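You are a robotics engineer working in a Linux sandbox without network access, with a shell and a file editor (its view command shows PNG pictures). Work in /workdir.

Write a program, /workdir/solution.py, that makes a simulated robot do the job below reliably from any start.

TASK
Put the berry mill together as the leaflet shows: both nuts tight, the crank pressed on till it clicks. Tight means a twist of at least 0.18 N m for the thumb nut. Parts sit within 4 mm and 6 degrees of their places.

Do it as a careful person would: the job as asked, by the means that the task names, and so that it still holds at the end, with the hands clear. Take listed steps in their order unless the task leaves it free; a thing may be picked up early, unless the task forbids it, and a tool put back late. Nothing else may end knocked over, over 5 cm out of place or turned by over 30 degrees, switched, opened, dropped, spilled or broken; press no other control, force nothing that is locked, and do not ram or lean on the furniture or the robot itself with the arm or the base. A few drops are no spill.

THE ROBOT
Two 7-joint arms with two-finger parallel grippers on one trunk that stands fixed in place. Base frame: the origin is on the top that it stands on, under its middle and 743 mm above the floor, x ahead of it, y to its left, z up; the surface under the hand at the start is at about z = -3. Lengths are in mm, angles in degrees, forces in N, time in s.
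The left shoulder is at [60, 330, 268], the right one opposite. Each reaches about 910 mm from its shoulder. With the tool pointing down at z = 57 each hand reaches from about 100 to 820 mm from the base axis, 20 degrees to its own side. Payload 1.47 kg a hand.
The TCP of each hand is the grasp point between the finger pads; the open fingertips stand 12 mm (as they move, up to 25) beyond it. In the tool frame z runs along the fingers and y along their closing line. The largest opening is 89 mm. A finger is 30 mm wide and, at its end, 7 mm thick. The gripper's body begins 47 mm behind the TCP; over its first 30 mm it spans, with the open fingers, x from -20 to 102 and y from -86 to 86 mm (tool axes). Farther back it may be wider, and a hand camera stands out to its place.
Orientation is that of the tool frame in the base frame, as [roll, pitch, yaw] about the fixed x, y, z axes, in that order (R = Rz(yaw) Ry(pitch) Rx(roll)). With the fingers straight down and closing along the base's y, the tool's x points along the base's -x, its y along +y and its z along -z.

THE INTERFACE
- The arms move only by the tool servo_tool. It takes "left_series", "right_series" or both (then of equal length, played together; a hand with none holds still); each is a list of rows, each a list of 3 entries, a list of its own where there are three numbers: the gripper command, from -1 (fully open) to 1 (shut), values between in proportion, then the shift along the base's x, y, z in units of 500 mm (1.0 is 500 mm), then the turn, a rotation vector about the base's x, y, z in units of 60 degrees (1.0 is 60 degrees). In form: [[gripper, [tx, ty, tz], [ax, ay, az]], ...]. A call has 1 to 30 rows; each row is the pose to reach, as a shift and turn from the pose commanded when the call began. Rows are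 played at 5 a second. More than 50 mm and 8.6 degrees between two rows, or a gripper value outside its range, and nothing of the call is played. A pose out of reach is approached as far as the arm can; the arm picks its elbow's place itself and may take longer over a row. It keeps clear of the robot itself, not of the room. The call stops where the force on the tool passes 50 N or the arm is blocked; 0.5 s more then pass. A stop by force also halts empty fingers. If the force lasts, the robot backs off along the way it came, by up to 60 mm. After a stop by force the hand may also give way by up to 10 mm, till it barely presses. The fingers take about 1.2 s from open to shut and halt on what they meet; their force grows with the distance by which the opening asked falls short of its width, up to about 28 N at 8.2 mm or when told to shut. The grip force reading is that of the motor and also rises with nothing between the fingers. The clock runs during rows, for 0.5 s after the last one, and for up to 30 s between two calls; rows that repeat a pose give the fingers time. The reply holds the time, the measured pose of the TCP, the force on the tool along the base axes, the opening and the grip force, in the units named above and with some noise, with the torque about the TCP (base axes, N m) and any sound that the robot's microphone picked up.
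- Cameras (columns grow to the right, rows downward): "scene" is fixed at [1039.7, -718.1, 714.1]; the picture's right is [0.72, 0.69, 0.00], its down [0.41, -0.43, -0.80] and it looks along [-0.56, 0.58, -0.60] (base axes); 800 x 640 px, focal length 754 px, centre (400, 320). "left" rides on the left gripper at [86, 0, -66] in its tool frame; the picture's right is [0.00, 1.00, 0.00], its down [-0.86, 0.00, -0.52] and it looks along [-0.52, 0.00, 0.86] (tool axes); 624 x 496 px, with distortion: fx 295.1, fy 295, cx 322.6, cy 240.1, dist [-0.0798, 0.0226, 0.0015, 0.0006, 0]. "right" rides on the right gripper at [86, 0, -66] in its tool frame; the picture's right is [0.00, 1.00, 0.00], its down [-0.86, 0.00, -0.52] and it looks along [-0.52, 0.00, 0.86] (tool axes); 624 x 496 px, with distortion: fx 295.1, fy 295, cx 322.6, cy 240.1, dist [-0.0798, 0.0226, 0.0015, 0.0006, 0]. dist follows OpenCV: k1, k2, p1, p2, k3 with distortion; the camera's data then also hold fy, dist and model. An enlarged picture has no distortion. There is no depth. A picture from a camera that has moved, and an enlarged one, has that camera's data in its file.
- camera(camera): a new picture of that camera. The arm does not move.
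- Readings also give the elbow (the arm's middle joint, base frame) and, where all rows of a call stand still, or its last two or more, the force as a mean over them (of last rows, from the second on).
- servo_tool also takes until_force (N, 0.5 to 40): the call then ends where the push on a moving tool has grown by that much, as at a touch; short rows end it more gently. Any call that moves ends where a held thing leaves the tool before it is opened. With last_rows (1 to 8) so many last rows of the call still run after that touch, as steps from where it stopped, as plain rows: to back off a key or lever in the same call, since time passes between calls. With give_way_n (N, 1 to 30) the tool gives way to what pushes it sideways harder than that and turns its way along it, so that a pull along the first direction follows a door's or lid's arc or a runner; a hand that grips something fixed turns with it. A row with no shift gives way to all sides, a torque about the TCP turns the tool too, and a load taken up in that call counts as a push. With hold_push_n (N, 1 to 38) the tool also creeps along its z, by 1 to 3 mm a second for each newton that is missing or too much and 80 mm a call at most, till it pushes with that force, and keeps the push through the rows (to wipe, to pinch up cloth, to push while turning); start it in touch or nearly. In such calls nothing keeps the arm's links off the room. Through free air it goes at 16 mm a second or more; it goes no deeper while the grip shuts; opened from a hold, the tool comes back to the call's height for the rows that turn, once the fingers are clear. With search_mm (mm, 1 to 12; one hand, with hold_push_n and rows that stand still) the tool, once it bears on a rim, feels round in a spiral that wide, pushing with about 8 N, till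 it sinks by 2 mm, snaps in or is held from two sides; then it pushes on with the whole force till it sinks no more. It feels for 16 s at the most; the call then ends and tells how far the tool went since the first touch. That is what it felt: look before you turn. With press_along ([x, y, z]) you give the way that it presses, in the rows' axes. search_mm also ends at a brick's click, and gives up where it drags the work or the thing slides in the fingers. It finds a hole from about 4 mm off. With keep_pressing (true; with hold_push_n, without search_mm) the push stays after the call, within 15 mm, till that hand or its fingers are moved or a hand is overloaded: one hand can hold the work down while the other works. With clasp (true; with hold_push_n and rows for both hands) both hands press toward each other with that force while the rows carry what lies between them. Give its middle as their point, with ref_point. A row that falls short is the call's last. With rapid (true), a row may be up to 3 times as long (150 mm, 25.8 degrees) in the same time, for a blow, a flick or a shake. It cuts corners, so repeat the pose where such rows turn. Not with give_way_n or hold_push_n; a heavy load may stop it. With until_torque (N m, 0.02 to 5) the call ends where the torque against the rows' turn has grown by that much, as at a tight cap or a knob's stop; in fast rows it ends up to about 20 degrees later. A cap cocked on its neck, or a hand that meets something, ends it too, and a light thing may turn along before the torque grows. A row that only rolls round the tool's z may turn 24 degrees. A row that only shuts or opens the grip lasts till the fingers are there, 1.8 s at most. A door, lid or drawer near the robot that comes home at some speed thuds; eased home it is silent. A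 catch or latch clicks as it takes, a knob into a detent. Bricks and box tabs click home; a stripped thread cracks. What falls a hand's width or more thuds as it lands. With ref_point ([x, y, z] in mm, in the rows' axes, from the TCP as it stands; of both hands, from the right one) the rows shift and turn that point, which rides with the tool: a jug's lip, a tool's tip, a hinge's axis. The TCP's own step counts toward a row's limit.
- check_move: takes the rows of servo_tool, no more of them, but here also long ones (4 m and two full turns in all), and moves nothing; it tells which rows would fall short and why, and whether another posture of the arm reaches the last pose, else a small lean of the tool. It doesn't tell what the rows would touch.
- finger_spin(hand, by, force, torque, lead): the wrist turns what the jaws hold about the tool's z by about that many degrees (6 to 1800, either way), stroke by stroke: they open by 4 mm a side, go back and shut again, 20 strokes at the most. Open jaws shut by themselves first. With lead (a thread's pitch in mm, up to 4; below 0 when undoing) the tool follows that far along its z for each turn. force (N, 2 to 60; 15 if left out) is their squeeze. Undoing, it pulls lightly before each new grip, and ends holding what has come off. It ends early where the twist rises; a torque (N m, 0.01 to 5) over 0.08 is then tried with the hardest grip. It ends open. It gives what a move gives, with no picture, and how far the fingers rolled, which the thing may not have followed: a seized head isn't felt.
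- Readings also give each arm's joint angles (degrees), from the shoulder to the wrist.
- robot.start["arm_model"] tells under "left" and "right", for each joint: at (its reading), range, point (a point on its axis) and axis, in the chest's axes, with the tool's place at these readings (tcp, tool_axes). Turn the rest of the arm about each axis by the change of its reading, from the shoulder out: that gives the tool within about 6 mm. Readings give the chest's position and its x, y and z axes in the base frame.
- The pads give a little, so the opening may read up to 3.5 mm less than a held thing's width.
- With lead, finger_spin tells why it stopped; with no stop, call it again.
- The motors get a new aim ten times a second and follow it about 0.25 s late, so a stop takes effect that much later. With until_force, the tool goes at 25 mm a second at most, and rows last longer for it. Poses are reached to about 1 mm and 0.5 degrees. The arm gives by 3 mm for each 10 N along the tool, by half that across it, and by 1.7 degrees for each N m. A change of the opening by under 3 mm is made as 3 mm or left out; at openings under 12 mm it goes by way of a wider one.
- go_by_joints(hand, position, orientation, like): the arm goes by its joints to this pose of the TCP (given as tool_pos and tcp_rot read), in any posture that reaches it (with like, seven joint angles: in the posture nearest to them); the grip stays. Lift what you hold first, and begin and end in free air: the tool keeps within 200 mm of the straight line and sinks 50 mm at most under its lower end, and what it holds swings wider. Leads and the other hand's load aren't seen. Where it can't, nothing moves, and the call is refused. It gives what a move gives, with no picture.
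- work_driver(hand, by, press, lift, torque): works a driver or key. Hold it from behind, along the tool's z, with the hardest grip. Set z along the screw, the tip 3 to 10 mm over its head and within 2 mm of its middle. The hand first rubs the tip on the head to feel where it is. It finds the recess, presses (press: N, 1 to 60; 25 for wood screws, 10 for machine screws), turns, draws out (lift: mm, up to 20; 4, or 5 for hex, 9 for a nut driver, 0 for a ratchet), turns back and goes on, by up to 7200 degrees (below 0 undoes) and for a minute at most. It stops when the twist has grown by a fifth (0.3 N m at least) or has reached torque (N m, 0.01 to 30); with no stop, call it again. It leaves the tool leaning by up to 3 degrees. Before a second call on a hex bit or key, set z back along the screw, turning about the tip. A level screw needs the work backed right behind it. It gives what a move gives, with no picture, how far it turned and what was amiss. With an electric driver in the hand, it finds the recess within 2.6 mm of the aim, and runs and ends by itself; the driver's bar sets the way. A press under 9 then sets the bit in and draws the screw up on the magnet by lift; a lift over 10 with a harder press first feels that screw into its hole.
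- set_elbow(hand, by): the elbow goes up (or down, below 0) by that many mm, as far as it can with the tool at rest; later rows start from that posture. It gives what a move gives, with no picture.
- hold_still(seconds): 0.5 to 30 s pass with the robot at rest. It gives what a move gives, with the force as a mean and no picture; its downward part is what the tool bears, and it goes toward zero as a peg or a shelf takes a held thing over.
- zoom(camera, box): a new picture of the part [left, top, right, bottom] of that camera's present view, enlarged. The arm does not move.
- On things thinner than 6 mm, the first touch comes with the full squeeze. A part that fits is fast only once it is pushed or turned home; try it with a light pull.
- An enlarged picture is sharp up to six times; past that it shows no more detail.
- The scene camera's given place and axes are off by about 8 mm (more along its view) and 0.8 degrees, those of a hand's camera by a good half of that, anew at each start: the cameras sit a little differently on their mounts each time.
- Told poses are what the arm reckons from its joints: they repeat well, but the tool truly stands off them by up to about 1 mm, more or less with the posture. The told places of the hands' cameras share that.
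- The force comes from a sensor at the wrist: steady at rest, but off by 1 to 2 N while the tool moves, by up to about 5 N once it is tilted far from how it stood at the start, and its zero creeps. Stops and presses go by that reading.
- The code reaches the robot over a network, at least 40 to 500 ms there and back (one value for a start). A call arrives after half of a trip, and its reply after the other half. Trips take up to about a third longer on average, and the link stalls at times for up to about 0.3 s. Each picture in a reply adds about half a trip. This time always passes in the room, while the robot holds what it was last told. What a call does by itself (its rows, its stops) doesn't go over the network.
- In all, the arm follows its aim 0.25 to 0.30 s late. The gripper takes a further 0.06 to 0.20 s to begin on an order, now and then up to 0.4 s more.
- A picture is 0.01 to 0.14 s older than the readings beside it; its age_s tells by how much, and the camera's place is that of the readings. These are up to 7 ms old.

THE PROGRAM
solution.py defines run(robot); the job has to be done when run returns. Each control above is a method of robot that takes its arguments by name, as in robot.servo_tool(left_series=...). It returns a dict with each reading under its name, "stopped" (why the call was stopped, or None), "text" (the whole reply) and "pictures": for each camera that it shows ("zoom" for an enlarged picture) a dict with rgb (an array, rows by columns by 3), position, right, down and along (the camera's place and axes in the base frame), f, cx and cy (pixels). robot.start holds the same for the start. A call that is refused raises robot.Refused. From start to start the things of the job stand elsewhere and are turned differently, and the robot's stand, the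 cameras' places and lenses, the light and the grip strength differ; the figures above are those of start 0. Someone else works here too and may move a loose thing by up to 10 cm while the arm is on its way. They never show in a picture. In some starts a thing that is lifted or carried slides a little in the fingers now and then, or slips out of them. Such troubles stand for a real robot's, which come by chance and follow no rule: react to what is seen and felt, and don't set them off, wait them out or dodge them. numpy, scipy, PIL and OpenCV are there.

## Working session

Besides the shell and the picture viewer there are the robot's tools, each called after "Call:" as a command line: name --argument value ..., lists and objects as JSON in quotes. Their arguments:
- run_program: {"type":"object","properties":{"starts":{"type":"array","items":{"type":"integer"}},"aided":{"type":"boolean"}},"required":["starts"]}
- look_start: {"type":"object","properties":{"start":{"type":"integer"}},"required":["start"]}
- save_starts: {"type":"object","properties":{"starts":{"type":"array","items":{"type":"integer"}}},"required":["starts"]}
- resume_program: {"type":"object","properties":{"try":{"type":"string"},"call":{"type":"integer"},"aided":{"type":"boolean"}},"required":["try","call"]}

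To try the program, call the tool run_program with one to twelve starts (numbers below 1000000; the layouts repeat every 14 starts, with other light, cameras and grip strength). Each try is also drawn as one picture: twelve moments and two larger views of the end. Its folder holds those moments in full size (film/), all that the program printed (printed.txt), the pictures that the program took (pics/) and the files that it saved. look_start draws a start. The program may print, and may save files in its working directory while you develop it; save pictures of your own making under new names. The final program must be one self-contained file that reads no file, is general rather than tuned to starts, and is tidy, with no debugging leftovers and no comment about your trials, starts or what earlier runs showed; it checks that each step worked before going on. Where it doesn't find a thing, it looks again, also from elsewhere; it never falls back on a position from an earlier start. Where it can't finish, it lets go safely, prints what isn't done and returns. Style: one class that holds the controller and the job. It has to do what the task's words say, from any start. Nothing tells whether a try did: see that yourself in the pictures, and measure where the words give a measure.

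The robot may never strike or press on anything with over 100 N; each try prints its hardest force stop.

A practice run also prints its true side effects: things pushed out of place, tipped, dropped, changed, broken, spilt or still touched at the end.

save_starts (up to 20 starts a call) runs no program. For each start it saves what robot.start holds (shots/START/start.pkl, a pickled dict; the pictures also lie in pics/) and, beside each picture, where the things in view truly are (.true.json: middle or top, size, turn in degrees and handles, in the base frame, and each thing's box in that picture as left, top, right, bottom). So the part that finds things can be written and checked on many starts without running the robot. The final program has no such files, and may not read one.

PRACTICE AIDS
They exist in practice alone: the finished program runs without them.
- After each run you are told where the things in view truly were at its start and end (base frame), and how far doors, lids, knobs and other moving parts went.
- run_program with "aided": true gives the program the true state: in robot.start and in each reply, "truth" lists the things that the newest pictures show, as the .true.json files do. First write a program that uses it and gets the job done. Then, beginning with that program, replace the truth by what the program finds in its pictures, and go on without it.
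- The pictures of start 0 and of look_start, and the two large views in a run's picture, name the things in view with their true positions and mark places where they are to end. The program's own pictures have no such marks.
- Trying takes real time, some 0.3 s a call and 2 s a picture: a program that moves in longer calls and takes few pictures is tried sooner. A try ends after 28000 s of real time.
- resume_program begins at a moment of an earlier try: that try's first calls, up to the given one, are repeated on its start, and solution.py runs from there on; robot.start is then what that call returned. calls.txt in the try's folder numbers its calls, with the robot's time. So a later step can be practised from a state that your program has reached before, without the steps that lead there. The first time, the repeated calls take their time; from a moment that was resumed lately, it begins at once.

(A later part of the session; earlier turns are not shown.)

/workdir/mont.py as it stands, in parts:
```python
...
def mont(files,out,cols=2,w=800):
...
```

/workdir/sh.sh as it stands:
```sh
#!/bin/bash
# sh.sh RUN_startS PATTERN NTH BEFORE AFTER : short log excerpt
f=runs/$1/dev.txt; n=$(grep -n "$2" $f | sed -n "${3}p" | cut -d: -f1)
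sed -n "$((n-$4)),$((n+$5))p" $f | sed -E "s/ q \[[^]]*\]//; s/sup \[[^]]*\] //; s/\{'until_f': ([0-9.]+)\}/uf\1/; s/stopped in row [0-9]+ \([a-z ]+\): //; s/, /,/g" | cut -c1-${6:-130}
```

Call:
run_program --starts '[3017,3018,3019,3020,3021,3022,3023]'

```text
start 3017: the program ran to its end; ended at 1480 s after 551 calls; force stops 0; side effects: none; picture: runs/053_start3017/film.png
truly, at the start (base frame, mm): mill frame middle [404.0, 14.0, 68.0], turned 46.0 degrees; juice pan middle [272.0, 144.0, 15.0], turned 46.0 degrees; long-shafted roller middle [507.0, 390.0, 25.0], turned 130.0 degrees; short-shafted roller middle [564.0, 345.0, 25.0], turned 130.0 degrees; bearing cap middle [347.0, 199.0, 12.0], turned 49.0 degrees; bearing cap middle [292.0, 367.0, 12.0], turned 59.0 degrees; wooden hopper middle [139.0, -83.0, 42.0], turned -51.0 degrees; thumb nut middle [519.0, 106.0, 6.0], turned -15.0 degrees; thumb nut middle [682.0, 446.0, 6.0], turned 26.0 degrees; crank middle [274.0, -128.0, 9.0], turned -141.0 degrees; leaflet middle [593.0, -99.0, 135.0], turned -137.0 degrees; roller cradle middle [540.0, 374.0, 8.0], turned -140.0 degrees
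truly, at the end (base frame, mm): mill frame middle [357.0, 102.0, 68.0], turned 39.0 degrees; juice pan middle [367.0, 89.0, 30.0], turned 39.0 degrees; long-shafted roller middle [379.0, 95.0, 96.0], turned -50.0 degrees; short-shafted roller middle [344.0, 118.0, 96.0], turned 129.0 degrees; bearing cap middle [310.0, 65.0, 116.0], turned 39.0 degrees; bearing cap middle [403.0, 141.0, 116.0], turned 39.0 degrees; wooden hopper middle [356.0, 103.0, 140.0], turned -141.0 degrees; thumb nut middle [404.0, 141.0, 137.0], turned -37.0 degrees; thumb nut middle [310.0, 64.0, 137.0], turned -72.0 degrees; crank middle [464.0, 165.0, 65.0], turned -54.0 degrees
Trouble: the pan has slipped out of the fingers.
Trouble: the cap has slipped out of the fingers.
The mill is put together.

start 3018: the program ran to its end; ended at 988 s after 422 calls; force stops 0; side effects: none; picture: runs/053_start3018/film.png
truly, at the start (base frame, mm): mill frame middle [491.0, -247.0, 66.0], turned 8.0 degrees; juice pan middle [603.0, -43.0, 15.0], turned 129.0 degrees; long-shafted roller middle [277.0, -122.0, 24.0], turned -84.0 degrees; short-shafted roller middle [255.0, -55.0, 24.0], turned -84.0 degrees; bearing cap middle [412.0, -41.0, 12.0], turned -56.0 degrees; bearing cap middle [189.0, 75.0, 12.0], turned 18.0 degrees; wooden hopper middle [912.0, -210.0, 41.0], turned -112.0 degrees; thumb nut middle [329.0, -276.0, 6.0], turned -137.0 degrees; thumb nut middle [540.0, 95.0, 6.0], turned 21.0 degrees; crank middle [851.0, -68.0, 9.0], turned -6.0 degrees; leaflet middle [613.0, 233.0, 127.0], turned -7.0 degrees; roller cradle middle [259.0, -91.0, 8.0], turned 6.0 degrees
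truly, at the end (base frame, mm): mill frame middle [484.0, -250.0, 66.0], turned 7.0 degrees; juice pan middle [486.0, -266.0, 29.0], turned 7.0 degrees; long-shafted roller middle [498.0, -268.0, 93.0], turned -83.0 degrees; short-shafted roller middle [481.0, -230.0, 93.0], turned -83.0 degrees; bearing cap middle [426.0, -257.0, 113.0], turned 7.0 degrees; bearing cap middle [543.0, -242.0, 113.0], turned 7.0 degrees; wooden hopper middle [485.0, -249.0, 136.0], turned -174.0 degrees; thumb nut middle [542.0, -243.0, 133.0], turned -21.0 degrees; thumb nut middle [425.0, -256.0, 133.0], turned 173.0 degrees; crank middle [604.0, -255.0, 63.0], turned 98.0 degrees
The mill is put together.

start 3019: the program ran to its end; ended at 1217 s after 497 calls; force stops 0; side effects: none; picture: runs/053_start3019/film.png
truly, at the start (base frame, mm): mill frame middle [157.0, -66.0, 65.0], turned -108.0 degrees; juice pan middle [372.0, -201.0, 15.0], turned 122.0 degrees; long-shafted roller middle [189.0, 137.0, 24.0], turned -164.0 degrees; short-shafted roller middle [251.0, 169.0, 24.0], turned -164.0 degrees; bearing cap middle [337.0, 155.0, 11.0], turned -19.0 degrees; bearing cap middle [429.0, 63.0, 11.0], turned -158.0 degrees; wooden hopper middle [189.0, -540.0, 41.0], turned 178.0 degrees; thumb nut middle [489.0, -35.0, 6.0], turned 18.0 degrees; thumb nut middle [270.0, -113.0, 6.0], turned 98.0 degrees; crank middle [256.0, -379.0, 9.0], turned -74.0 degrees; leaflet middle [620.0, -234.0, 131.0], turned -107.0 degrees; roller cradle middle [216.0, 159.0, 8.0], turned -74.0 degrees
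truly, at the end (base frame, mm): mill frame middle [286.0, -107.0, 65.0], turned -115.0 degrees; juice pan middle [270.0, -100.0, 29.0], turned -115.0 degrees; long-shafted roller middle [263.0, -110.0, 93.0], turned 155.0 degrees; short-shafted roller middle [303.0, -115.0, 93.0], turned -25.0 degrees; bearing cap middle [260.0, -159.0, 112.0], turned 65.0 degrees; bearing cap middle [311.0, -54.0, 112.0], turned -115.0 degrees; wooden hopper middle [286.0, -107.0, 136.0], turned -115.0 degrees; thumb nut middle [311.0, -54.0, 133.0], turned -122.0 degrees; thumb nut middle [260.0, -160.0, 133.0], turned 13.0 degrees; crank middle [217.0, -205.0, 62.0], turned 154.0 degrees
The mill is put together.

start 3020: the program ran to its end; ended at 1076 s after 500 calls; force stops 0; side effects: none; picture: runs/053_start3020/film.png
truly, at the start (base frame, mm): mill frame middle [149.0, 70.0, 62.0], turned 106.0 degrees; juice pan middle [369.0, -387.0, 13.0], turned -92.0 degrees; long-shafted roller middle [198.0, 307.0, 21.0], turned -163.0 degrees; short-shafted roller middle [258.0, 341.0, 21.0], turned -163.0 degrees; bearing cap middle [379.0, 247.0, 9.0], turned -2.0 degrees; bearing cap middle [448.0, 198.0, 9.0], turned -134.0 degrees; wooden hopper middle [474.0, 23.0, 38.0], turned -51.0 degrees; thumb nut middle [524.0, 258.0, 4.0], turned -58.0 degrees; thumb nut middle [379.0, 579.0, 4.0], turned 138.0 degrees; crank middle [402.0, -217.0, 7.0], turned -107.0 degrees; leaflet middle [682.0, 114.0, 124.0], turned -83.0 degrees
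truly, at the end (base frame, mm): mill frame middle [150.0, 70.0, 62.0], turned 106.0 degrees; juice pan middle [165.0, 74.0, 27.0], turned 106.0 degrees; long-shafted roller middle [165.0, 87.0, 89.0], turned 16.0 degrees; short-shafted roller middle [131.0, 66.0, 89.0], turned -164.0 degrees; bearing cap middle [134.0, 124.0, 108.0], turned -77.0 degrees; bearing cap middle [165.0, 15.0, 108.0], turned -74.0 degrees; wooden hopper middle [150.0, 69.0, 131.0], turned -75.0 degrees; thumb nut middle [134.0, 125.0, 128.0], turned -173.0 degrees; thumb nut middle [165.0, 15.0, 128.0], turned -23.0 degrees; crank middle [136.0, 186.0, 59.0], turned -162.0 degrees; roller cradle middle [224.0, 330.0, 6.0], turned -73.0 degrees
Trouble: the long roller is not where it was.
Trouble: the crank has slipped out of the fingers.
Trouble: the crank has slipped out of the fingers.
The mill is put together.

start 3021: the program ran to its end; ended at 956 s after 431 calls; force stops 0; side effects: none; picture: runs/053_start3021/film.png
truly, at the start (base frame, mm): mill frame middle [522.0, -68.0, 65.0], turned 170.0 degrees; juice pan middle [556.0, -292.0, 16.0], turned 22.0 degrees; long-shafted roller middle [220.0, -71.0, 25.0], turned -101.0 degrees; short-shafted roller middle [219.0, -3.0, 25.0], turned -101.0 degrees; bearing cap middle [129.0, 129.0, 12.0], turned 151.0 degrees; bearing cap middle [260.0, 133.0, 12.0], turned 110.0 degrees; wooden hopper middle [845.0, -254.0, 41.0], turned 143.0 degrees; thumb nut middle [506.0, 92.0, 7.0], turned -141.0 degrees; thumb nut middle [309.0, -235.0, 7.0], turned -121.0 degrees; crank middle [730.0, -113.0, 10.0], turned 17.0 degrees; roller cradle middle [213.0, -38.0, 9.0], turned -11.0 degrees; leaflet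 middle [536.0, 246.0, 130.0], turned -21.0 degrees
truly, at the end (base frame, mm): mill frame middle [526.0, -67.0, 65.0], turned 169.0 degrees; juice pan middle [530.0, -51.0, 30.0], turned 169.0 degrees; long-shafted roller middle [518.0, -46.0, 92.0], turned 80.0 degrees; short-shafted roller middle [521.0, -86.0, 92.0], turned -101.0 degrees; bearing cap middle [469.0, -56.0, 111.0], turned 169.0 degrees; bearing cap middle [582.0, -78.0, 111.0], turned 169.0 degrees; wooden hopper middle [527.0, -67.0, 134.0], turned 169.0 degrees; thumb nut middle [582.0, -78.0, 131.0], turned -156.0 degrees; thumb nut middle [470.0, -57.0, 131.0], turned -110.0 degrees; crank middle [416.0, -27.0, 63.0], turned 79.0 degrees
The mill is put together.

start 3022: the program ran to its end; ended at 1143 s after 482 calls; force stops 0; side effects: none; picture: runs/053_start3022/film.png
truly, at the start (base frame, mm): mill frame middle [355.0, -199.0, 62.0], turned -85.0 degrees; juice pan middle [469.0, -398.0, 12.0], turned -15.0 degrees; long-shafted roller middle [122.0, -81.0, 21.0], turned -158.0 degrees; short-shafted roller middle [180.0, -41.0, 21.0], turned -158.0 degrees; bearing cap middle [23.0, 148.0, 8.0], turned -62.0 degrees; bearing cap middle [320.0, 16.0, 8.0], turned -128.0 degrees; wooden hopper middle [604.0, -566.0, 38.0], turned -135.0 degrees; thumb nut middle [276.0, 97.0, 3.0], turned -115.0 degrees; thumb nut middle [363.0, 49.0, 3.0], turned 78.0 degrees; crank middle [693.0, -88.0, 5.0], turned -60.0 degrees; leaflet middle [505.0, 165.0, 128.0], turned -39.0 degrees
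truly, at the end (base frame, mm): mill frame middle [445.0, -200.0, 62.0], turned -83.0 degrees; juice pan middle [428.0, -202.0, 26.0], turned -83.0 degrees; long-shafted roller middle [427.0, -215.0, 90.0], turned -173.0 degrees; bearing cap middle [453.0, -259.0, 109.0], turned -83.0 degrees; bearing cap middle [439.0, -141.0, 109.0], turned -83.0 degrees; wooden hopper middle [446.0, -200.0, 133.0], turned -83.0 degrees; thumb nut middle [453.0, -259.0, 130.0], turned -178.0 degrees; thumb nut middle [438.0, -142.0, 130.0], turned 59.0 degrees; crank middle [440.0, -320.0, 59.0], turned 8.0 degrees
The mill is put together.

start 3023: the program ran to its end; ended at 1256 s after 566 calls; force stops 0; side effects: none; picture: runs/053_start3023/film.png
truly, at the start (base frame, mm): mill frame middle [502.0, -193.0, 62.0], turned 142.0 degrees; juice pan middle [733.0, -144.0, 9.0], turned -28.0 degrees; long-shafted roller middle [174.0, -41.0, 18.0], turned -134.0 degrees; short-shafted roller middle [213.0, 22.0, 18.0], turned -134.0 degrees; bearing cap middle [444.0, 21.0, 5.0], turned -66.0 degrees; bearing cap middle [132.0, 190.0, 5.0], turned 105.0 degrees; wooden hopper middle [913.0, -158.0, 36.0], turned -163.0 degrees; thumb nut middle [592.0, 73.0, -1.0], turned -53.0 degrees; thumb nut middle [366.0, 7.0, -1.0], turned 44.0 degrees; crank middle [722.0, 21.0, 2.0], turned 1.0 degrees; roller cradle middle [187.0, -6.0, 1.0], turned -44.0 degrees; leaflet middle [559.0, 248.0, 120.0], turned -18.0 degrees
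truly, at the end (base frame, mm): mill frame middle [512.0, -204.0, 62.0], turned 141.0 degrees; juice pan middle [523.0, -190.0, 24.0], turned 142.0 degrees; long-shafted roller middle [515.0, -180.0, 91.0], turned -129.0 degrees; short-shafted roller middle [500.0, -221.0, 91.0], turned 51.0 degrees; bearing cap middle [561.0, -244.0, 111.0], turned -39.0 degrees; bearing cap middle [464.0, -165.0, 111.0], turned 141.0 degrees; wooden hopper middle [512.0, -204.0, 136.0], turned 141.0 degrees; thumb nut middle [561.0, -243.0, 133.0], turned -120.0 degrees; thumb nut middle [464.0, -166.0, 133.0], turned 50.0 degrees; crank middle [394.0, -126.0, 9.0], turned -140.0 degrees
Trouble: the long roller has slipped out of the fingers.
Trouble: the crank is not in its seat.
Trouble: the crank is not in its seat.
Trouble: the crank has not clicked.
Trouble: the crank has not clicked.
Trouble: the crank has not clicked.
Trouble: the fingers do not get beside the mill.
Giving up: a step keeps failing.
Not done: pressing the crank on.
```

View /workdir/runs/053_start3023/film.png

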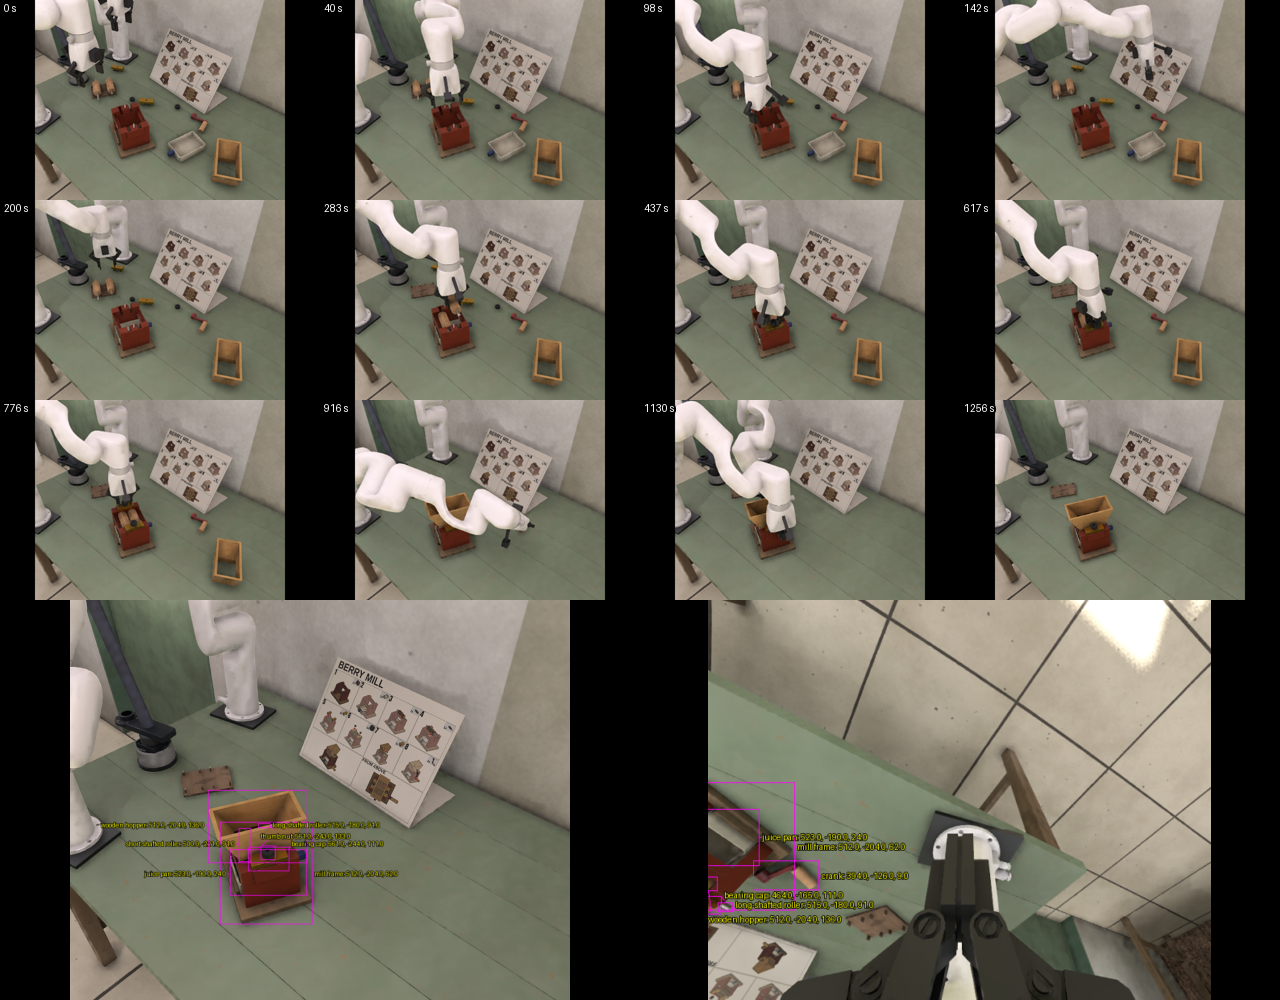

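```bash
cd /workdir && cmp solution.py final_v3.py && ls runs/053_start3023 && sed -n '440,570p' runs/053_start3023/calls.txt | cut -c1-110 | awk '{printf "%s | ", $0} NR%3==0 {print ""}'; ls runs/053_start3023/pics | grep png | tail -50 | tr '\n' ' '
```

```text
calls.txt
film
film.png
pics
printed.txt
solution.py
440 1032.8 s go_by_joints | 441 1032.9 s zoom | 442 1033.6 s zoom | 
443 1033.9 s zoom | 444 1034.1 s zoom | 445 1034.5 s zoom | 
446 1037.6 s go_by_joints | 447 1037.8 s zoom | 448 1039.8 s go_by_joints | 
449 1040.0 s zoom | 450 1043.3 s servo_tool | 451 1045.3 s go_by_joints | 
452 1045.5 s zoom | 453 1045.7 s zoom | 454 1047.3 s servo_tool | 
455 1047.5 s zoom | 456 1050.8 s servo_tool | 457 1051.0 s zoom | 
458 1054.0 s servo_tool | 459 1055.7 s servo_tool | 460 1058.2 s servo_tool | 
461 1058.3 s zoom | 462 1059.9 s go_by_joints | 463 1060.0 s zoom | 
464 1060.5 s zoom | 465 1063.5 s servo_tool | 466 1063.6 s zoom | 
467 1063.9 s zoom | 468 1065.3 s servo_tool | 469 1067.0 s servo_tool | 
470 1070.6 s servo_tool | 471 1072.7 s servo_tool | 472 1074.4 s servo_tool | 
473 1074.5 s zoom | 474 1076.4 s go_by_joints | 475 1076.5 s zoom | 
476 1079.0 s go_by_joints | 477 1079.2 s zoom | 478 1081.8 s go_by_joints | 
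479 1082.0 s zoom | 480 1084.9 s servo_tool | 481 1087.5 s go_by_joints | 
482 1090.5 s go_by_joints | 483 1094.5 s servo_tool | 484 1096.8 s go_by_joints | 
485 1099.1 s go_by_joints | 486 1100.4 s servo_tool | 487 1103.1 s servo_tool | 
488 1105.6 s servo_tool | 489 1106.9 s servo_tool | 490 1108.2 s servo_tool | 
491 1110.8 s servo_tool | 492 1113.7 s servo_tool | 493 1114.8 s servo_tool | 
494 1116.7 s servo_tool | 495 1118.6 s servo_tool | 496 1120.5 s servo_tool | 
497 1122.4 s servo_tool | 498 1124.2 s servo_tool | 499 1126.1 s servo_tool | 
500 1128.0 s servo_tool | 501 1129.7 s servo_tool | 502 1132.0 s servo_tool | 
503 1134.4 s servo_tool | 504 1136.8 s go_by_joints | 505 1139.1 s go_by_joints | 
506 1141.4 s go_by_joints | 507 1143.7 s go_by_joints | 508 1145.0 s servo_tool | 
509 1147.6 s servo_tool | 510 1149.7 s servo_tool | 511 1150.9 s servo_tool | 
512 1152.1 s servo_tool | 513 1154.8 s servo_tool | 514 1158.3 s servo_tool | 
515 1159.4 s servo_tool | 516 1161.3 s servo_tool | 517 1163.2 s servo_tool | 
518 1165.1 s servo_tool | 519 1167.0 s servo_tool | 520 1168.9 s servo_tool | 
521 1170.8 s servo_tool | 522 1172.7 s servo_tool | 523 1174.5 s servo_tool | 
524 1176.8 s servo_tool | 525 1179.2 s servo_tool | 526 1181.6 s go_by_joints | 
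527 1183.9 s go_by_joints | 528 1184.8 s go_by_joints | 529 1187.0 s go_by_joints | 
530 1189.3 s go_by_joints | 531 1190.6 s servo_tool | 532 1193.3 s servo_tool | 
533 1194.9 s servo_tool | 534 1196.1 s servo_tool | 535 1197.4 s servo_tool | 
536 1200.1 s servo_tool | 537 1203.9 s servo_tool | 538 1205.0 s servo_tool | 
539 1207.0 s servo_tool | 540 1208.8 s servo_tool | 541 1210.7 s servo_tool | 
542 1212.6 s servo_tool | 543 1214.5 s servo_tool | 544 1216.4 s servo_tool | 
545 1218.3 s servo_tool | 546 1220.3 s servo_tool | 547 1222.6 s servo_tool | 
548 1224.9 s servo_tool | 549 1227.3 s go_by_joints | 550 1229.6 s go_by_joints | 
551 1230.5 s go_by_joints | 552 1232.8 s go_by_joints | 553 1235.1 s go_by_joints | 
554 1236.4 s servo_tool | 555 1238.0 s servo_tool | 556 1239.3 s servo_tool | 
557 1241.8 s servo_tool | 558 1244.1 s go_by_joints | 559 1246.4 s go_by_joints | 
560 1247.5 s go_by_joints | 561 1248.6 s go_by_joints | 562 1251.0 s go_by_joints | 
563 1252.7 s go_by_joints | 564 1253.8 s go_by_joints | 565 1254.9 s go_by_joints | 
566 1256.0 s go_by_joints | 375_zoom.png 408_zoom.png 411_zoom.png 412_zoom.png 414_zoom.png 416_zoom.png 420_zoom.png 423_zoom.png 424_zoom.png 426_zoom.png 427_zoom.png 433_zoom.png 438_zoom.png 439_zoom.png 441_zoom.png 443_zoom.png 447_zoom.png 451_zoom.png 452_zoom.png 454_zoom.png 455_zoom.png 466_zoom.png 467_zoom.png 477_zoom.png 478_zoom.png 484_zoom.png 486_zoom.png 489_zoom.png 491_zoom.png 493_zoom.png 496_zoom.png 497_zoom.png 498_zoom.png 499_zoom.png 500_zoom.png 502_zoom.png 504_zoom.png 507_zoom.png 508_zoom.png 510_zoom.png 512_zoom.png 516_zoom.png 518_zoom.png 519_zoom.png 521_zoom.png 522_zoom.png 529_zoom.png 531_zoom.png 533_zoom.png 535_zoom.png 
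```

```bash
cd /workdir && cat mont.py && cat > vp.py <<'E'
import sys,cv2
from mont import mont
ims=[]
for n in sys.argv[2:]:
    im=cv2.imread(f'runs/{sys.argv[1]}/pics/{n}_zoom.png');im=((im/255.)**.6*255).astype('uint8');cv2.putText(im,n,(4,30),0,1,(255,255,0),2);ims.append(im)
mont(ims,'v/a.png',4 if len(ims)>6 else 3 if len(ims)>4 else 2,400 if len(ims)>6 else 520 if len(ims)>4 else 624)
E
python vp.py 053_start3023 484 486 489 491 493 498 500 502 504 507 508 510 512 516 521 522 529 531 533 535
```

```text
import sys,cv2,numpy as np
def mont(files,out,cols=2,w=800):
    ims=[]
    for f in files:
        im=cv2.imread(f) if isinstance(f,str) else f
        h=int(im.shape[0]*w/im.shape[1])
        im=cv2.resize(im,(w,h),interpolation=cv2.INTER_AREA)
        if isinstance(f,str): cv2.putText(im,f[-34:],(4,14),0,0.45,(0,255,255),1)
        ims.append(im)
    H=max(i.shape[0] for i in ims)
    ims=[np.pad(i,((0,H-i.shape[0]),(0,0),(0,0))) for i in ims]
    while len(ims)%cols: ims.append(np.zeros_like(ims[0]))
    cv2.imwrite(out,np.vstack([np.hstack(ims[i:i+cols]) for i in range(0,len(ims),cols)]))
if __name__=='__main__':
    mont(sys.argv[4:],sys.argv[1],int(sys.argv[2]),int(sys.argv[3]))
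```

View /workdir/v/a.png

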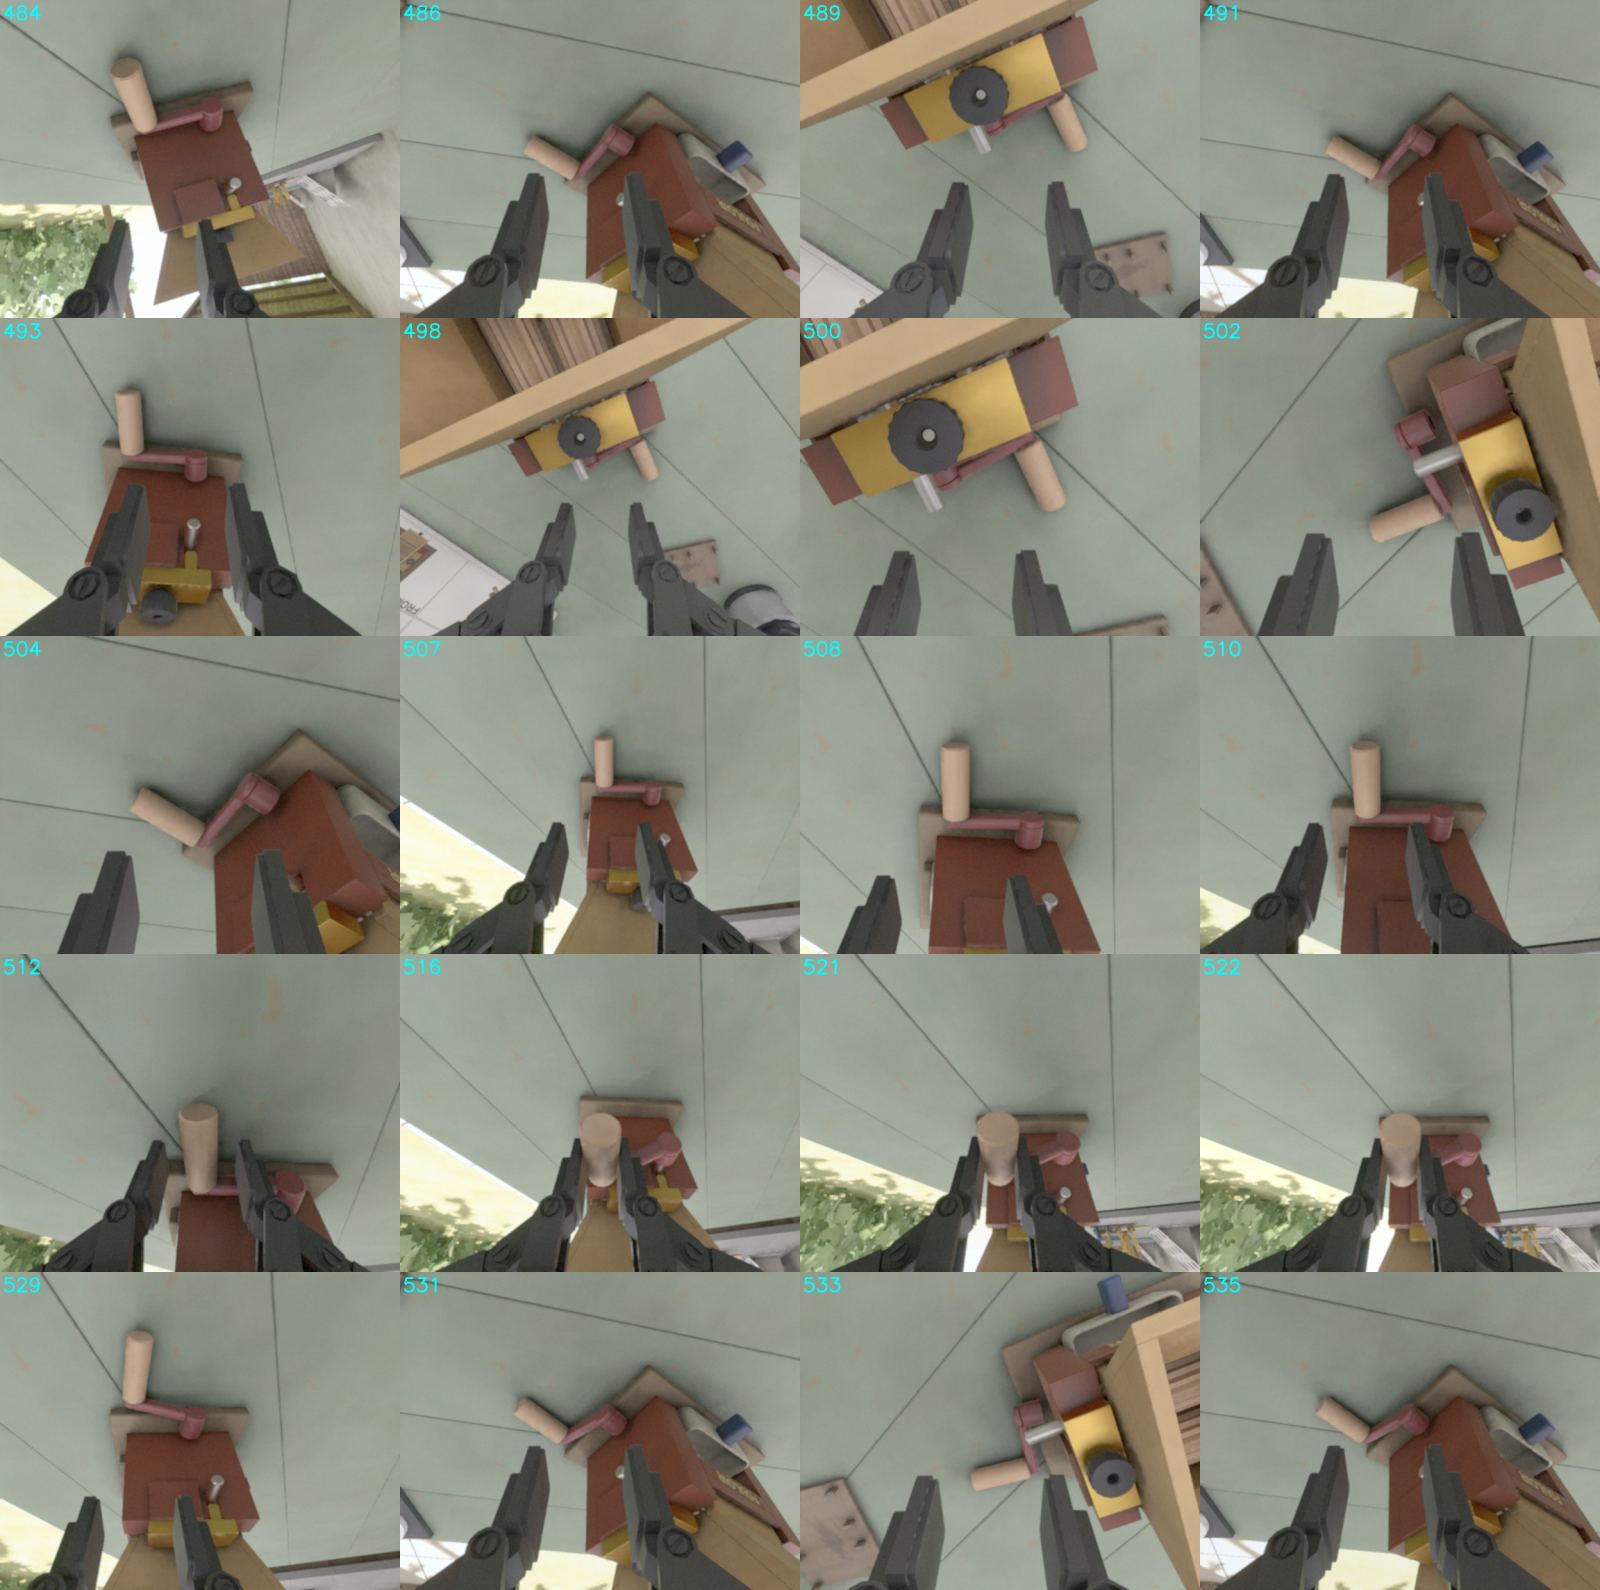

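```bash
cd /workdir && ./mk.sh x_log.py && python vp.py 053_start3023 466 467 477 478 519 522
```

```text
(no output)
```

View /workdir/v/a.png

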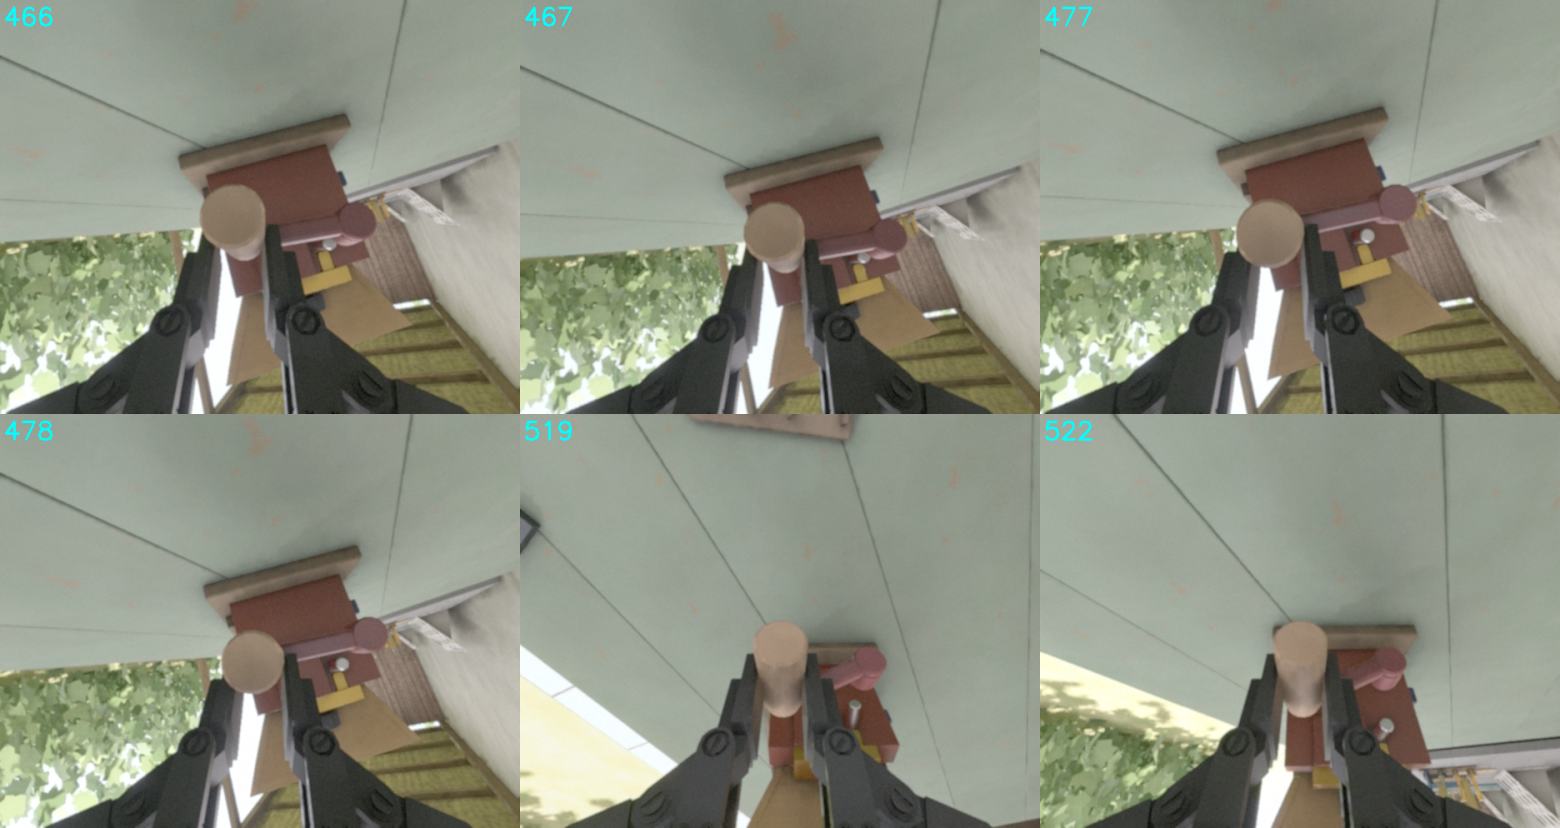

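Call:
run_program --starts '[3023]' --aided true

```text
start 3023: the program ran to its end; ended at 1135 s after 500 calls; force stops 0; side effects: none; picture: runs/054_start3023/film.png
truly, at the start (base frame, mm): mill frame middle [502.0, -193.0, 62.0], turned 142.0 degrees; juice pan middle [733.0, -144.0, 9.0], turned -28.0 degrees; long-shafted roller middle [174.0, -41.0, 18.0], turned -134.0 degrees; short-shafted roller middle [213.0, 22.0, 18.0], turned -134.0 degrees; bearing cap middle [444.0, 21.0, 5.0], turned -66.0 degrees; bearing cap middle [132.0, 190.0, 5.0], turned 105.0 degrees; wooden hopper middle [913.0, -158.0, 36.0], turned -163.0 degrees; thumb nut middle [592.0, 73.0, -1.0], turned -53.0 degrees; thumb nut middle [366.0, 7.0, -1.0], turned 44.0 degrees; crank middle [722.0, 21.0, 2.0], turned 1.0 degrees; roller cradle middle [187.0, -6.0, 1.0], turned -44.0 degrees; leaflet middle [559.0, 248.0, 120.0], turned -18.0 degrees
truly, at the end (base frame, mm): mill frame middle [503.0, -193.0, 62.0], turned 142.0 degrees; juice pan middle [514.0, -179.0, 24.0], turned 143.0 degrees; long-shafted roller middle [505.0, -168.0, 91.0], turned 52.0 degrees; short-shafted roller middle [490.0, -209.0, 91.0], turned 52.0 degrees; bearing cap middle [551.0, -231.0, 111.0], turned -38.0 degrees; bearing cap middle [453.0, -155.0, 111.0], turned 142.0 degrees; wooden hopper middle [503.0, -193.0, 136.0], turned 142.0 degrees; thumb nut middle [552.0, -231.0, 133.0], turned -90.0 degrees; thumb nut middle [454.0, -155.0, 133.0], turned 51.0 degrees; crank middle [417.0, -100.0, 59.0], turned 51.0 degrees
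```

```bash
cd /workdir && grep -n "Trouble\|^== " runs/054_start3023/dev.txt | cut -c1-100 | tail -8; n=$(grep -n "^== fit" runs/054_start3023/dev.txt | tail -1 | cut -d: -f1); ./sh.sh 054_start3023 "sight #[0-9]* crank" 1 2 60 150; sed -n '385,440p' runs/053_start3023/calls.txt | cut -c1-110 | awk '{printf "%s | ", $0} NR%4==0 {print ""}'
```

```text
210:== fit cap | call 217 t 365.0 real 371 sim 309 cpu 61 MB 312
243:== fit nut | call 246 t 421.6 real 442 sim 378 cpu 63 MB 312
312:== fit nut | call 309 t 670.6 real 723 sim 657 cpu 66 MB 312
381:== fit hopper | call 372 t 918.5 real 1067 sim 998 cpu 69 MB 312
410:== fit crank | call 397 t 956.1 real 1107 sim 1033 cpu 73 MB 358
424:Trouble: the crank has slipped out of the fingers.
489:== press_crank  | call 470 t 1077.2 real 1236 sim 1152 cpu 83 MB 358
521:== end | call 500 t 1134.8 real 1327 sim 1243 cpu 83 MB 358
begin right cost 6.7 open 48 z [-0.02  0.71 -0.71]
neigh #108 [0.94]
sight #109 crank ok moved 1.6 0.4 agr [0.97 1.  ] err [ 1.2 -1.4 -0.4] yaw 0.2 tilt 90
 . 403 servo   r [756.1,-36.5,64.5] F [-0.7,1.2,0.8] w 47.5  
sight #110 crank ok moved 0.8 0.3 agr [0.9 1. ] err [ 0.9 -0.7 -0.5] yaw -0.1 tilt 90
 . 405 servo uf8  r [754.7,5.6,22.7] F [-0.5,1.1,0.8] w 47.5  
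sight #111 crank ok moved 0.7 0.4 agr [0.85 0.91] err [ 0.9 -1.  -1.3] yaw -0.4 tilt 90
 . 407 servo   r [754.4,6.5,22.6] F [-0.6,1.0,1.0] w 22.1  
 . 408 servo uf9  r [754.7,5.5,41.8] F [-0.1,1.2,-0.1] w 22.1  
 . 409 servo  STOP r [755.1,-49.9,91.2] F [-0.8,1.3,0.6] w 0.0  ['the held thing left the tool']
Trouble: the crank has slipped out of the fingers.
 . 410 servo   r [755.7,-79.5,118.3] F [-0.7,1.0,0.8] w 0.0  
 . 414 go_by   r [696.0,-122.1,186.8] F [-0.5,0.7,0.5] w 0.0  
close #112 crank [(0.67,0),(0.56,0)] err [ 0.  -1.7 -0.6] yaw -0.3 tilt 90
 . 416 go_by   r [683.2,-65.5,186.5] F [-0.1,0.7,0.5] w 0.0  
 . 417 go_by   r [666.1,-9.5,186.9] F [-0.1,0.7,0.6] w 0.0  
examine #113 crank 0.67 err [ 0.1 -1.7 -0.6] yaw -0.3 tilt 90 up [ 0.  1. -0.] bottom -0.2
 . 419 go_by   r [502.7,-502.4,325.7] F [-0.1,0.6,0.5] w 0.0  
 . 420 go_by   r [140.9,-551.9,266.1] F [-0.2,1.1,0.5] w 0.0  
 . 421 servo   l [353.0,160.7,578.1] F [0.2,0.3,-0.1] w 47.5  
 . 422 go_by   l [726.2,15.5,123.9] F [0.9,0.1,0.6] w 47.5  
begin left cost 1.3 open 48 z [ 0.3  -0.4  -0.87]
neigh #114 [0.9]
sight #115 crank ok moved 1.6 0.0 agr [0.94 1.  ] err [ 0.7 -0.3 -0.5] yaw -0.3 tilt 90
 . 425 servo   l [743.3,-7.0,73.4] F [0.5,-0.2,0.3] w 47.5  
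sight #116 crank ok moved 0.2 0.2 agr [0.92 1.  ] err [ 0.8 -0.3 -0.6] yaw -0.4 tilt 90
 . 427 servo uf8  l [762.1,-31.2,21.5] F [0.5,0.2,0.4] w 47.5  
sight #117 crank ok moved 0.5 0.2 agr [0.91 1.  ] err [ 0.7 -0.1 -1. ] yaw -0.6 tilt 90
 . 429 servo   l [762.0,-31.1,21.5] F [0.4,0.2,0.3] w 22.1  
 . 430 servo uf9  l [762.6,-31.1,40.7] F [0.5,0.2,-0.6] w 22.1  
 . 431 servo   l [726.7,17.6,125.3] F [0.2,-0.2,-0.5] w 22.1  
check_hold #118 crank ok moved 0.9 0.5 agr [0.89 1.  ] err [ 0.9 -0.5 -0.9] yaw -0.1 tilt 90
LAY crank [533.  76.   2.] [0. 1. 0.]
 . 433 go_by   l [490.7,16.3,168.0] F [0.7,0.8,-0.8] w 22.1  
 . 434 go_by   l [489.6,13.4,131.0] F [0.9,1.1,-0.4] w 22.1  
begin left cost 2.0 open 27 z [-0.5   0.   -0.87]
 . 435 servo   l [489.2,13.4,82.3] F [0.4,0.6,-0.3] w 22.1  
 . 436 servo uf4  l [488.7,13.8,30.0] F [0.6,0.8,-0.4] w 22.1  
 . 437 servo uf3.0 STOP l [489.0,13.5,25.4] F [0.7,0.7,-0.1] w 22.1  ['touch']
 . 438 servo uf3.0 STOP l [489.0,13.5,25.0] F [0.3,0.8,0.2] w 22.1  ['touch']
 . 439 servo   l [489.0,13.5,25.0] F [0.4,0.7,0.1] w 37.7  
 . 440 servo   l [519.1,14.5,77.0] F [0.6,0.8,0.1] w 37.7  
sight #119 crank ok moved 0.4 0.1 agr [0.92 1.  ] err [-0.3 -1.  -0.7] yaw 0.0 tilt 90
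 . 442 servo   l [519.0,14.4,76.9] F [0.7,0.7,0.1] w 47.5  
 . 443 go_by   l [565.4,93.8,219.9] F [0.1,0.3,-0.4] w 47.5  
 . 444 go_by   l [484.0,13.2,140.2] F [0.6,0.2,-0.4] w 47.5  
begin left cost 2.3 open 48 z [ 0.  0. -1.]
neigh #120 [0.95]
sight #121 crank ok moved 0.8 0.1 agr [0.97 1.  ] err [ 0.3 -0.5 -0.7] yaw -0.1 tilt 90
 . 447 servo   l [485.4,14.4,80.7] F [0.2,0.1,0.1] w 47.5  
sight #122 crank ok moved 0.7 0.2 agr [0.95 0.93] err [-0.5 -0.4 -0.7] yaw -0.2 tilt 90
 . 449 servo uf8  l [484.7,14.1,20.2] F [0.1,0.4,-0.3] w 47.5  
sight #123 crank ok moved 1.0 0.4 agr [0.92 0.81] err [-1.  -0.2 -1. ] yaw 0.2 tilt 90
 . 451 servo   l [484.8,14.1,20.4] F [-0.1,0.7,0.0] w 21.6  
 . 452 servo uf9  l [484.0,14.4,40.5] F [-0.1,0.4,-0.9] w 21.6  
 . 453 servo   l [484.5,14.9,140.5] F [0.1,0.1,-1.0] w 21.6  
check_hold #124 crank ok moved 1.1 2.6 agr [0.9  0.87] err [ 1.2 -0.5 -3.3] yaw 0.0 tilt 90
 . 455 go_by   l [327.1,-114.5,136.8] F [-0.8,0.2,-0.7] w 21.6  
begin left cost 1.7 open 27 z [ 0.27  0.42 -0.86]
sight #125 frame ok moved 1.7 0.1 agr [0.96 0.19] err [ 1.3 -0.1 -0.9] yaw 0.1 tilt 0
check_hold #126 crank ok moved 2.5 0.9 agr [0.88 0.85] err [ 0.3  0.2 -1.6] yaw -0.3 tilt 88
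 . 458 servo   l [340.9,-121.2,75.5] F [-0.5,0.5,-0.9] w 21.6  
sight #127 frame ok moved 0.5 0.1 agr [0.98 0.15] err [ 1.4  0.5 -0.8] yaw 0.1 tilt 0
385 916.5 s zoom | 386 916.8 s zoom | 387 918.3 s servo_tool | 388 918.4 s zoom | 
389 922.1 s servo_tool | 390 922.2 s zoom | 391 925.2 s servo_tool | 392 926.9 s servo_tool | 
393 929.6 s servo_tool | 394 929.7 s zoom | 395 932.4 s go_by_joints | 396 934.4 s go_by_joints | 
397 936.3 s go_by_joints | 398 936.5 s zoom | 399 936.8 s zoom | 400 939.0 s servo_tool | 
401 939.1 s zoom | 402 939.4 s zoom | 403 941.2 s servo_tool | 404 942.8 s servo_tool | 
405 944.6 s servo_tool | 406 946.0 s servo_tool | 407 947.2 s servo_tool | 408 948.3 s servo_tool | 
409 965.6 s servo_tool | 410 968.1 s servo_tool | 411 969.9 s servo_tool | 412 970.1 s zoom | 
413 970.3 s zoom | 414 971.7 s servo_tool | 415 973.4 s servo_tool | 416 975.1 s servo_tool | 
417 976.3 s servo_tool | 418 977.6 s servo_tool | 419 978.7 s servo_tool | 420 996.0 s servo_tool | 
421 998.5 s servo_tool | 422 1000.4 s servo_tool | 423 1000.5 s zoom | 424 1000.8 s zoom | 
425 1002.5 s servo_tool | 426 1004.1 s servo_tool | 427 1007.8 s servo_tool | 428 1009.9 s servo_tool | 
429 1011.6 s servo_tool | 430 1011.7 s zoom | 431 1014.2 s go_by_joints | 432 1014.4 s zoom | 
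433 1018.9 s go_by_joints | 434 1019.1 s zoom | 435 1023.8 s go_by_joints | 436 1024.0 s zoom | 
437 1026.3 s go_by_joints | 438 1026.4 s zoom | 439 1029.8 s go_by_joints | 440 1032.8 s go_by_joints | 
```

```bash
cd /workdir && sed -n 1,20p src/g_motion.py && sed -n '/def call/,/what is in the way/p' src/g_motion.py && sed -n '/def glide/,/def set_grip/p' src/g_motion.py
```

```text
# -------------------------------------------------------------------- job

CAMERAS = (*HANDS, "scene")
SWIVELS = (0, 35, -35, 70, -70)
ARM_MARGIN = 12.0
MOST_ROWS = 30
FALLS_SHORT = "the tool falls short"
HARDEST = 5.5  # the cost of a step beyond which the frame is better moved
NUT_TORQUE = 0.3  # N m, well over the 0.18 that counts as tight
OVERVIEWS = [(150, -170), (450, -330), (720, -150)]
FURTHER_OVERVIEWS = [(600, -560), (200, -580), (450, -30), (20, -120), (900, -200)]
STEEP_DIPS, LOW_DIPS = (70, 55, 40), (55, 70, 40)  # angles below level to look at, the liked one first
SURE, FAIRLY_SURE, STILL_THERE = 0.55, 0.4, 0.3  # how well edges and colours have to suit a thing
SLIPS = [turn(Y, angle) for angle in (0, 6, -6, 13, -13)] + [shift(x=6), shift(x=-6), shift(z=6)]


def cheapest(ways):
    return sorted(ways, key=lambda way: way.cost)


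    def call(self, control, **arguments):
        reply = getattr(self.robot, control)(**arguments)
        self.now.update(reply)
        self.heard += [line for line in reply["text"].splitlines() if line.startswith("heard")]
        for hand, thing in self.load.items():
            if thing:
                thing.place = self.tool(hand) @ thing.hold
                if "left the tool" in (reply.get("stopped") or ""):
                    self.aim[hand] = self.tool(hand)
                    self.feel_hold(hand)
                    raise RuntimeError(f"the {thing.kind.name} slid in the fingers")
        return reply

    def feel_hold(self, hand):
        """Breaks off if the fingers have closed too far to be holding their part."""
        thing = self.load[hand]
        if self.width(hand) < max(thing.grip.width * self.scale - 6, 0.3):
            self.miss(thing, "has slipped out of the fingers")

    def miss(self, thing, how):
        """Notes that a thing has to be looked for again, first on what is beneath it, and breaks off the step."""
        self.load = {hand: None if load is thing else load for hand, load in self.load.items()}
        middle = apply(thing.place, thing.shape.middle)
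        ground = middle[2] - cast(self.bodies(thing), middle, -Z[None])[0][0]
        thing.place = moved(thing.place, min(max(ground, self.table) - bottom(thing.shape, thing.place), 0) * Z)
        thing.lost = True
        raise RuntimeError(f"the {thing.kind.name} {how}")

    def tool(self, hand):
        rotation = Rotation.from_euler("xyz", self.now[hand + "_tcp_rot"], degrees=True)
        return pose(self.now[hand + "_tool_pos"], rotation.as_matrix())

    def joints(self, hand):
        return np.array(self.now[hand + "_joint angles"])

    def width(self, hand):
        return self.now[hand + "_grip_width"]

    def force(self, hand):
        return np.array(self.now[hand + "_force"])

    def unloaded(self, hand):
        """Where the tool would stand if nothing pushed it."""
        tool = self.tool(hand)
        return tool @ pose(-(self.force(hand) @ tool[:3, :3]) * (0.15, 0.15, 0.3))

    # -------------------------------------------------- what is in the way
    def glide(self, hand, *poses, speed=120.0, wait=1, **options):
        """Moves the tool along straight lines at about `speed` mm a second; returns why it was stopped, if it was."""
        command, steps = float(np.clip(1 - 2 * self.opening[hand] / WIDEST, -1, 1)), []
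        for last, goal in zip((self.aim[hand], *poses), poses):
            distance, angle = apart(last, goal)
            count = int(max(distance, angle * 6) / (speed / 5)) + 1
            steps += [blend(last, goal, number / count) for number in range(1, count + 1)]
        steps += steps[-1:] * wait
        for first in range(0, len(steps), MOST_ROWS):
            some = steps[first:first + MOST_ROWS]
            rows = [[command, (step[:3] / 500).tolist(), (step[3:] / 60).tolist()]
                    for step in (gap(self.aim[hand], each) for each in some)]
            stopped = self.call("servo_tool", **{hand + "_series": rows}, **options)["stopped"]
            if not (stopped or "hold_push_n" in options) and apart(self.unloaded(hand), some[-1])[0] > 10:
                stopped = FALLS_SHORT
                self.out_of_reach[hand].append(steps[-1])
            self.aim[hand] = self.unloaded(hand) if stopped or "hold_push_n" in options else some[-1]
            if stopped:
                return stopped
        return None

    def touch(self, hand, goal, speed=25.0, force=3.0):
        """Moves the tool toward the goal; tells whether it met something, twice in the same place."""
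        last = None
        while self.glide(hand, goal, speed=speed if last is None else min(speed, 12), until_force=force):
            if last is not None and apart(last, self.aim[hand])[0] < 1.5:
                return True
            last = self.aim[hand]
        return False

    def set_grip(self, hand, opening):
```

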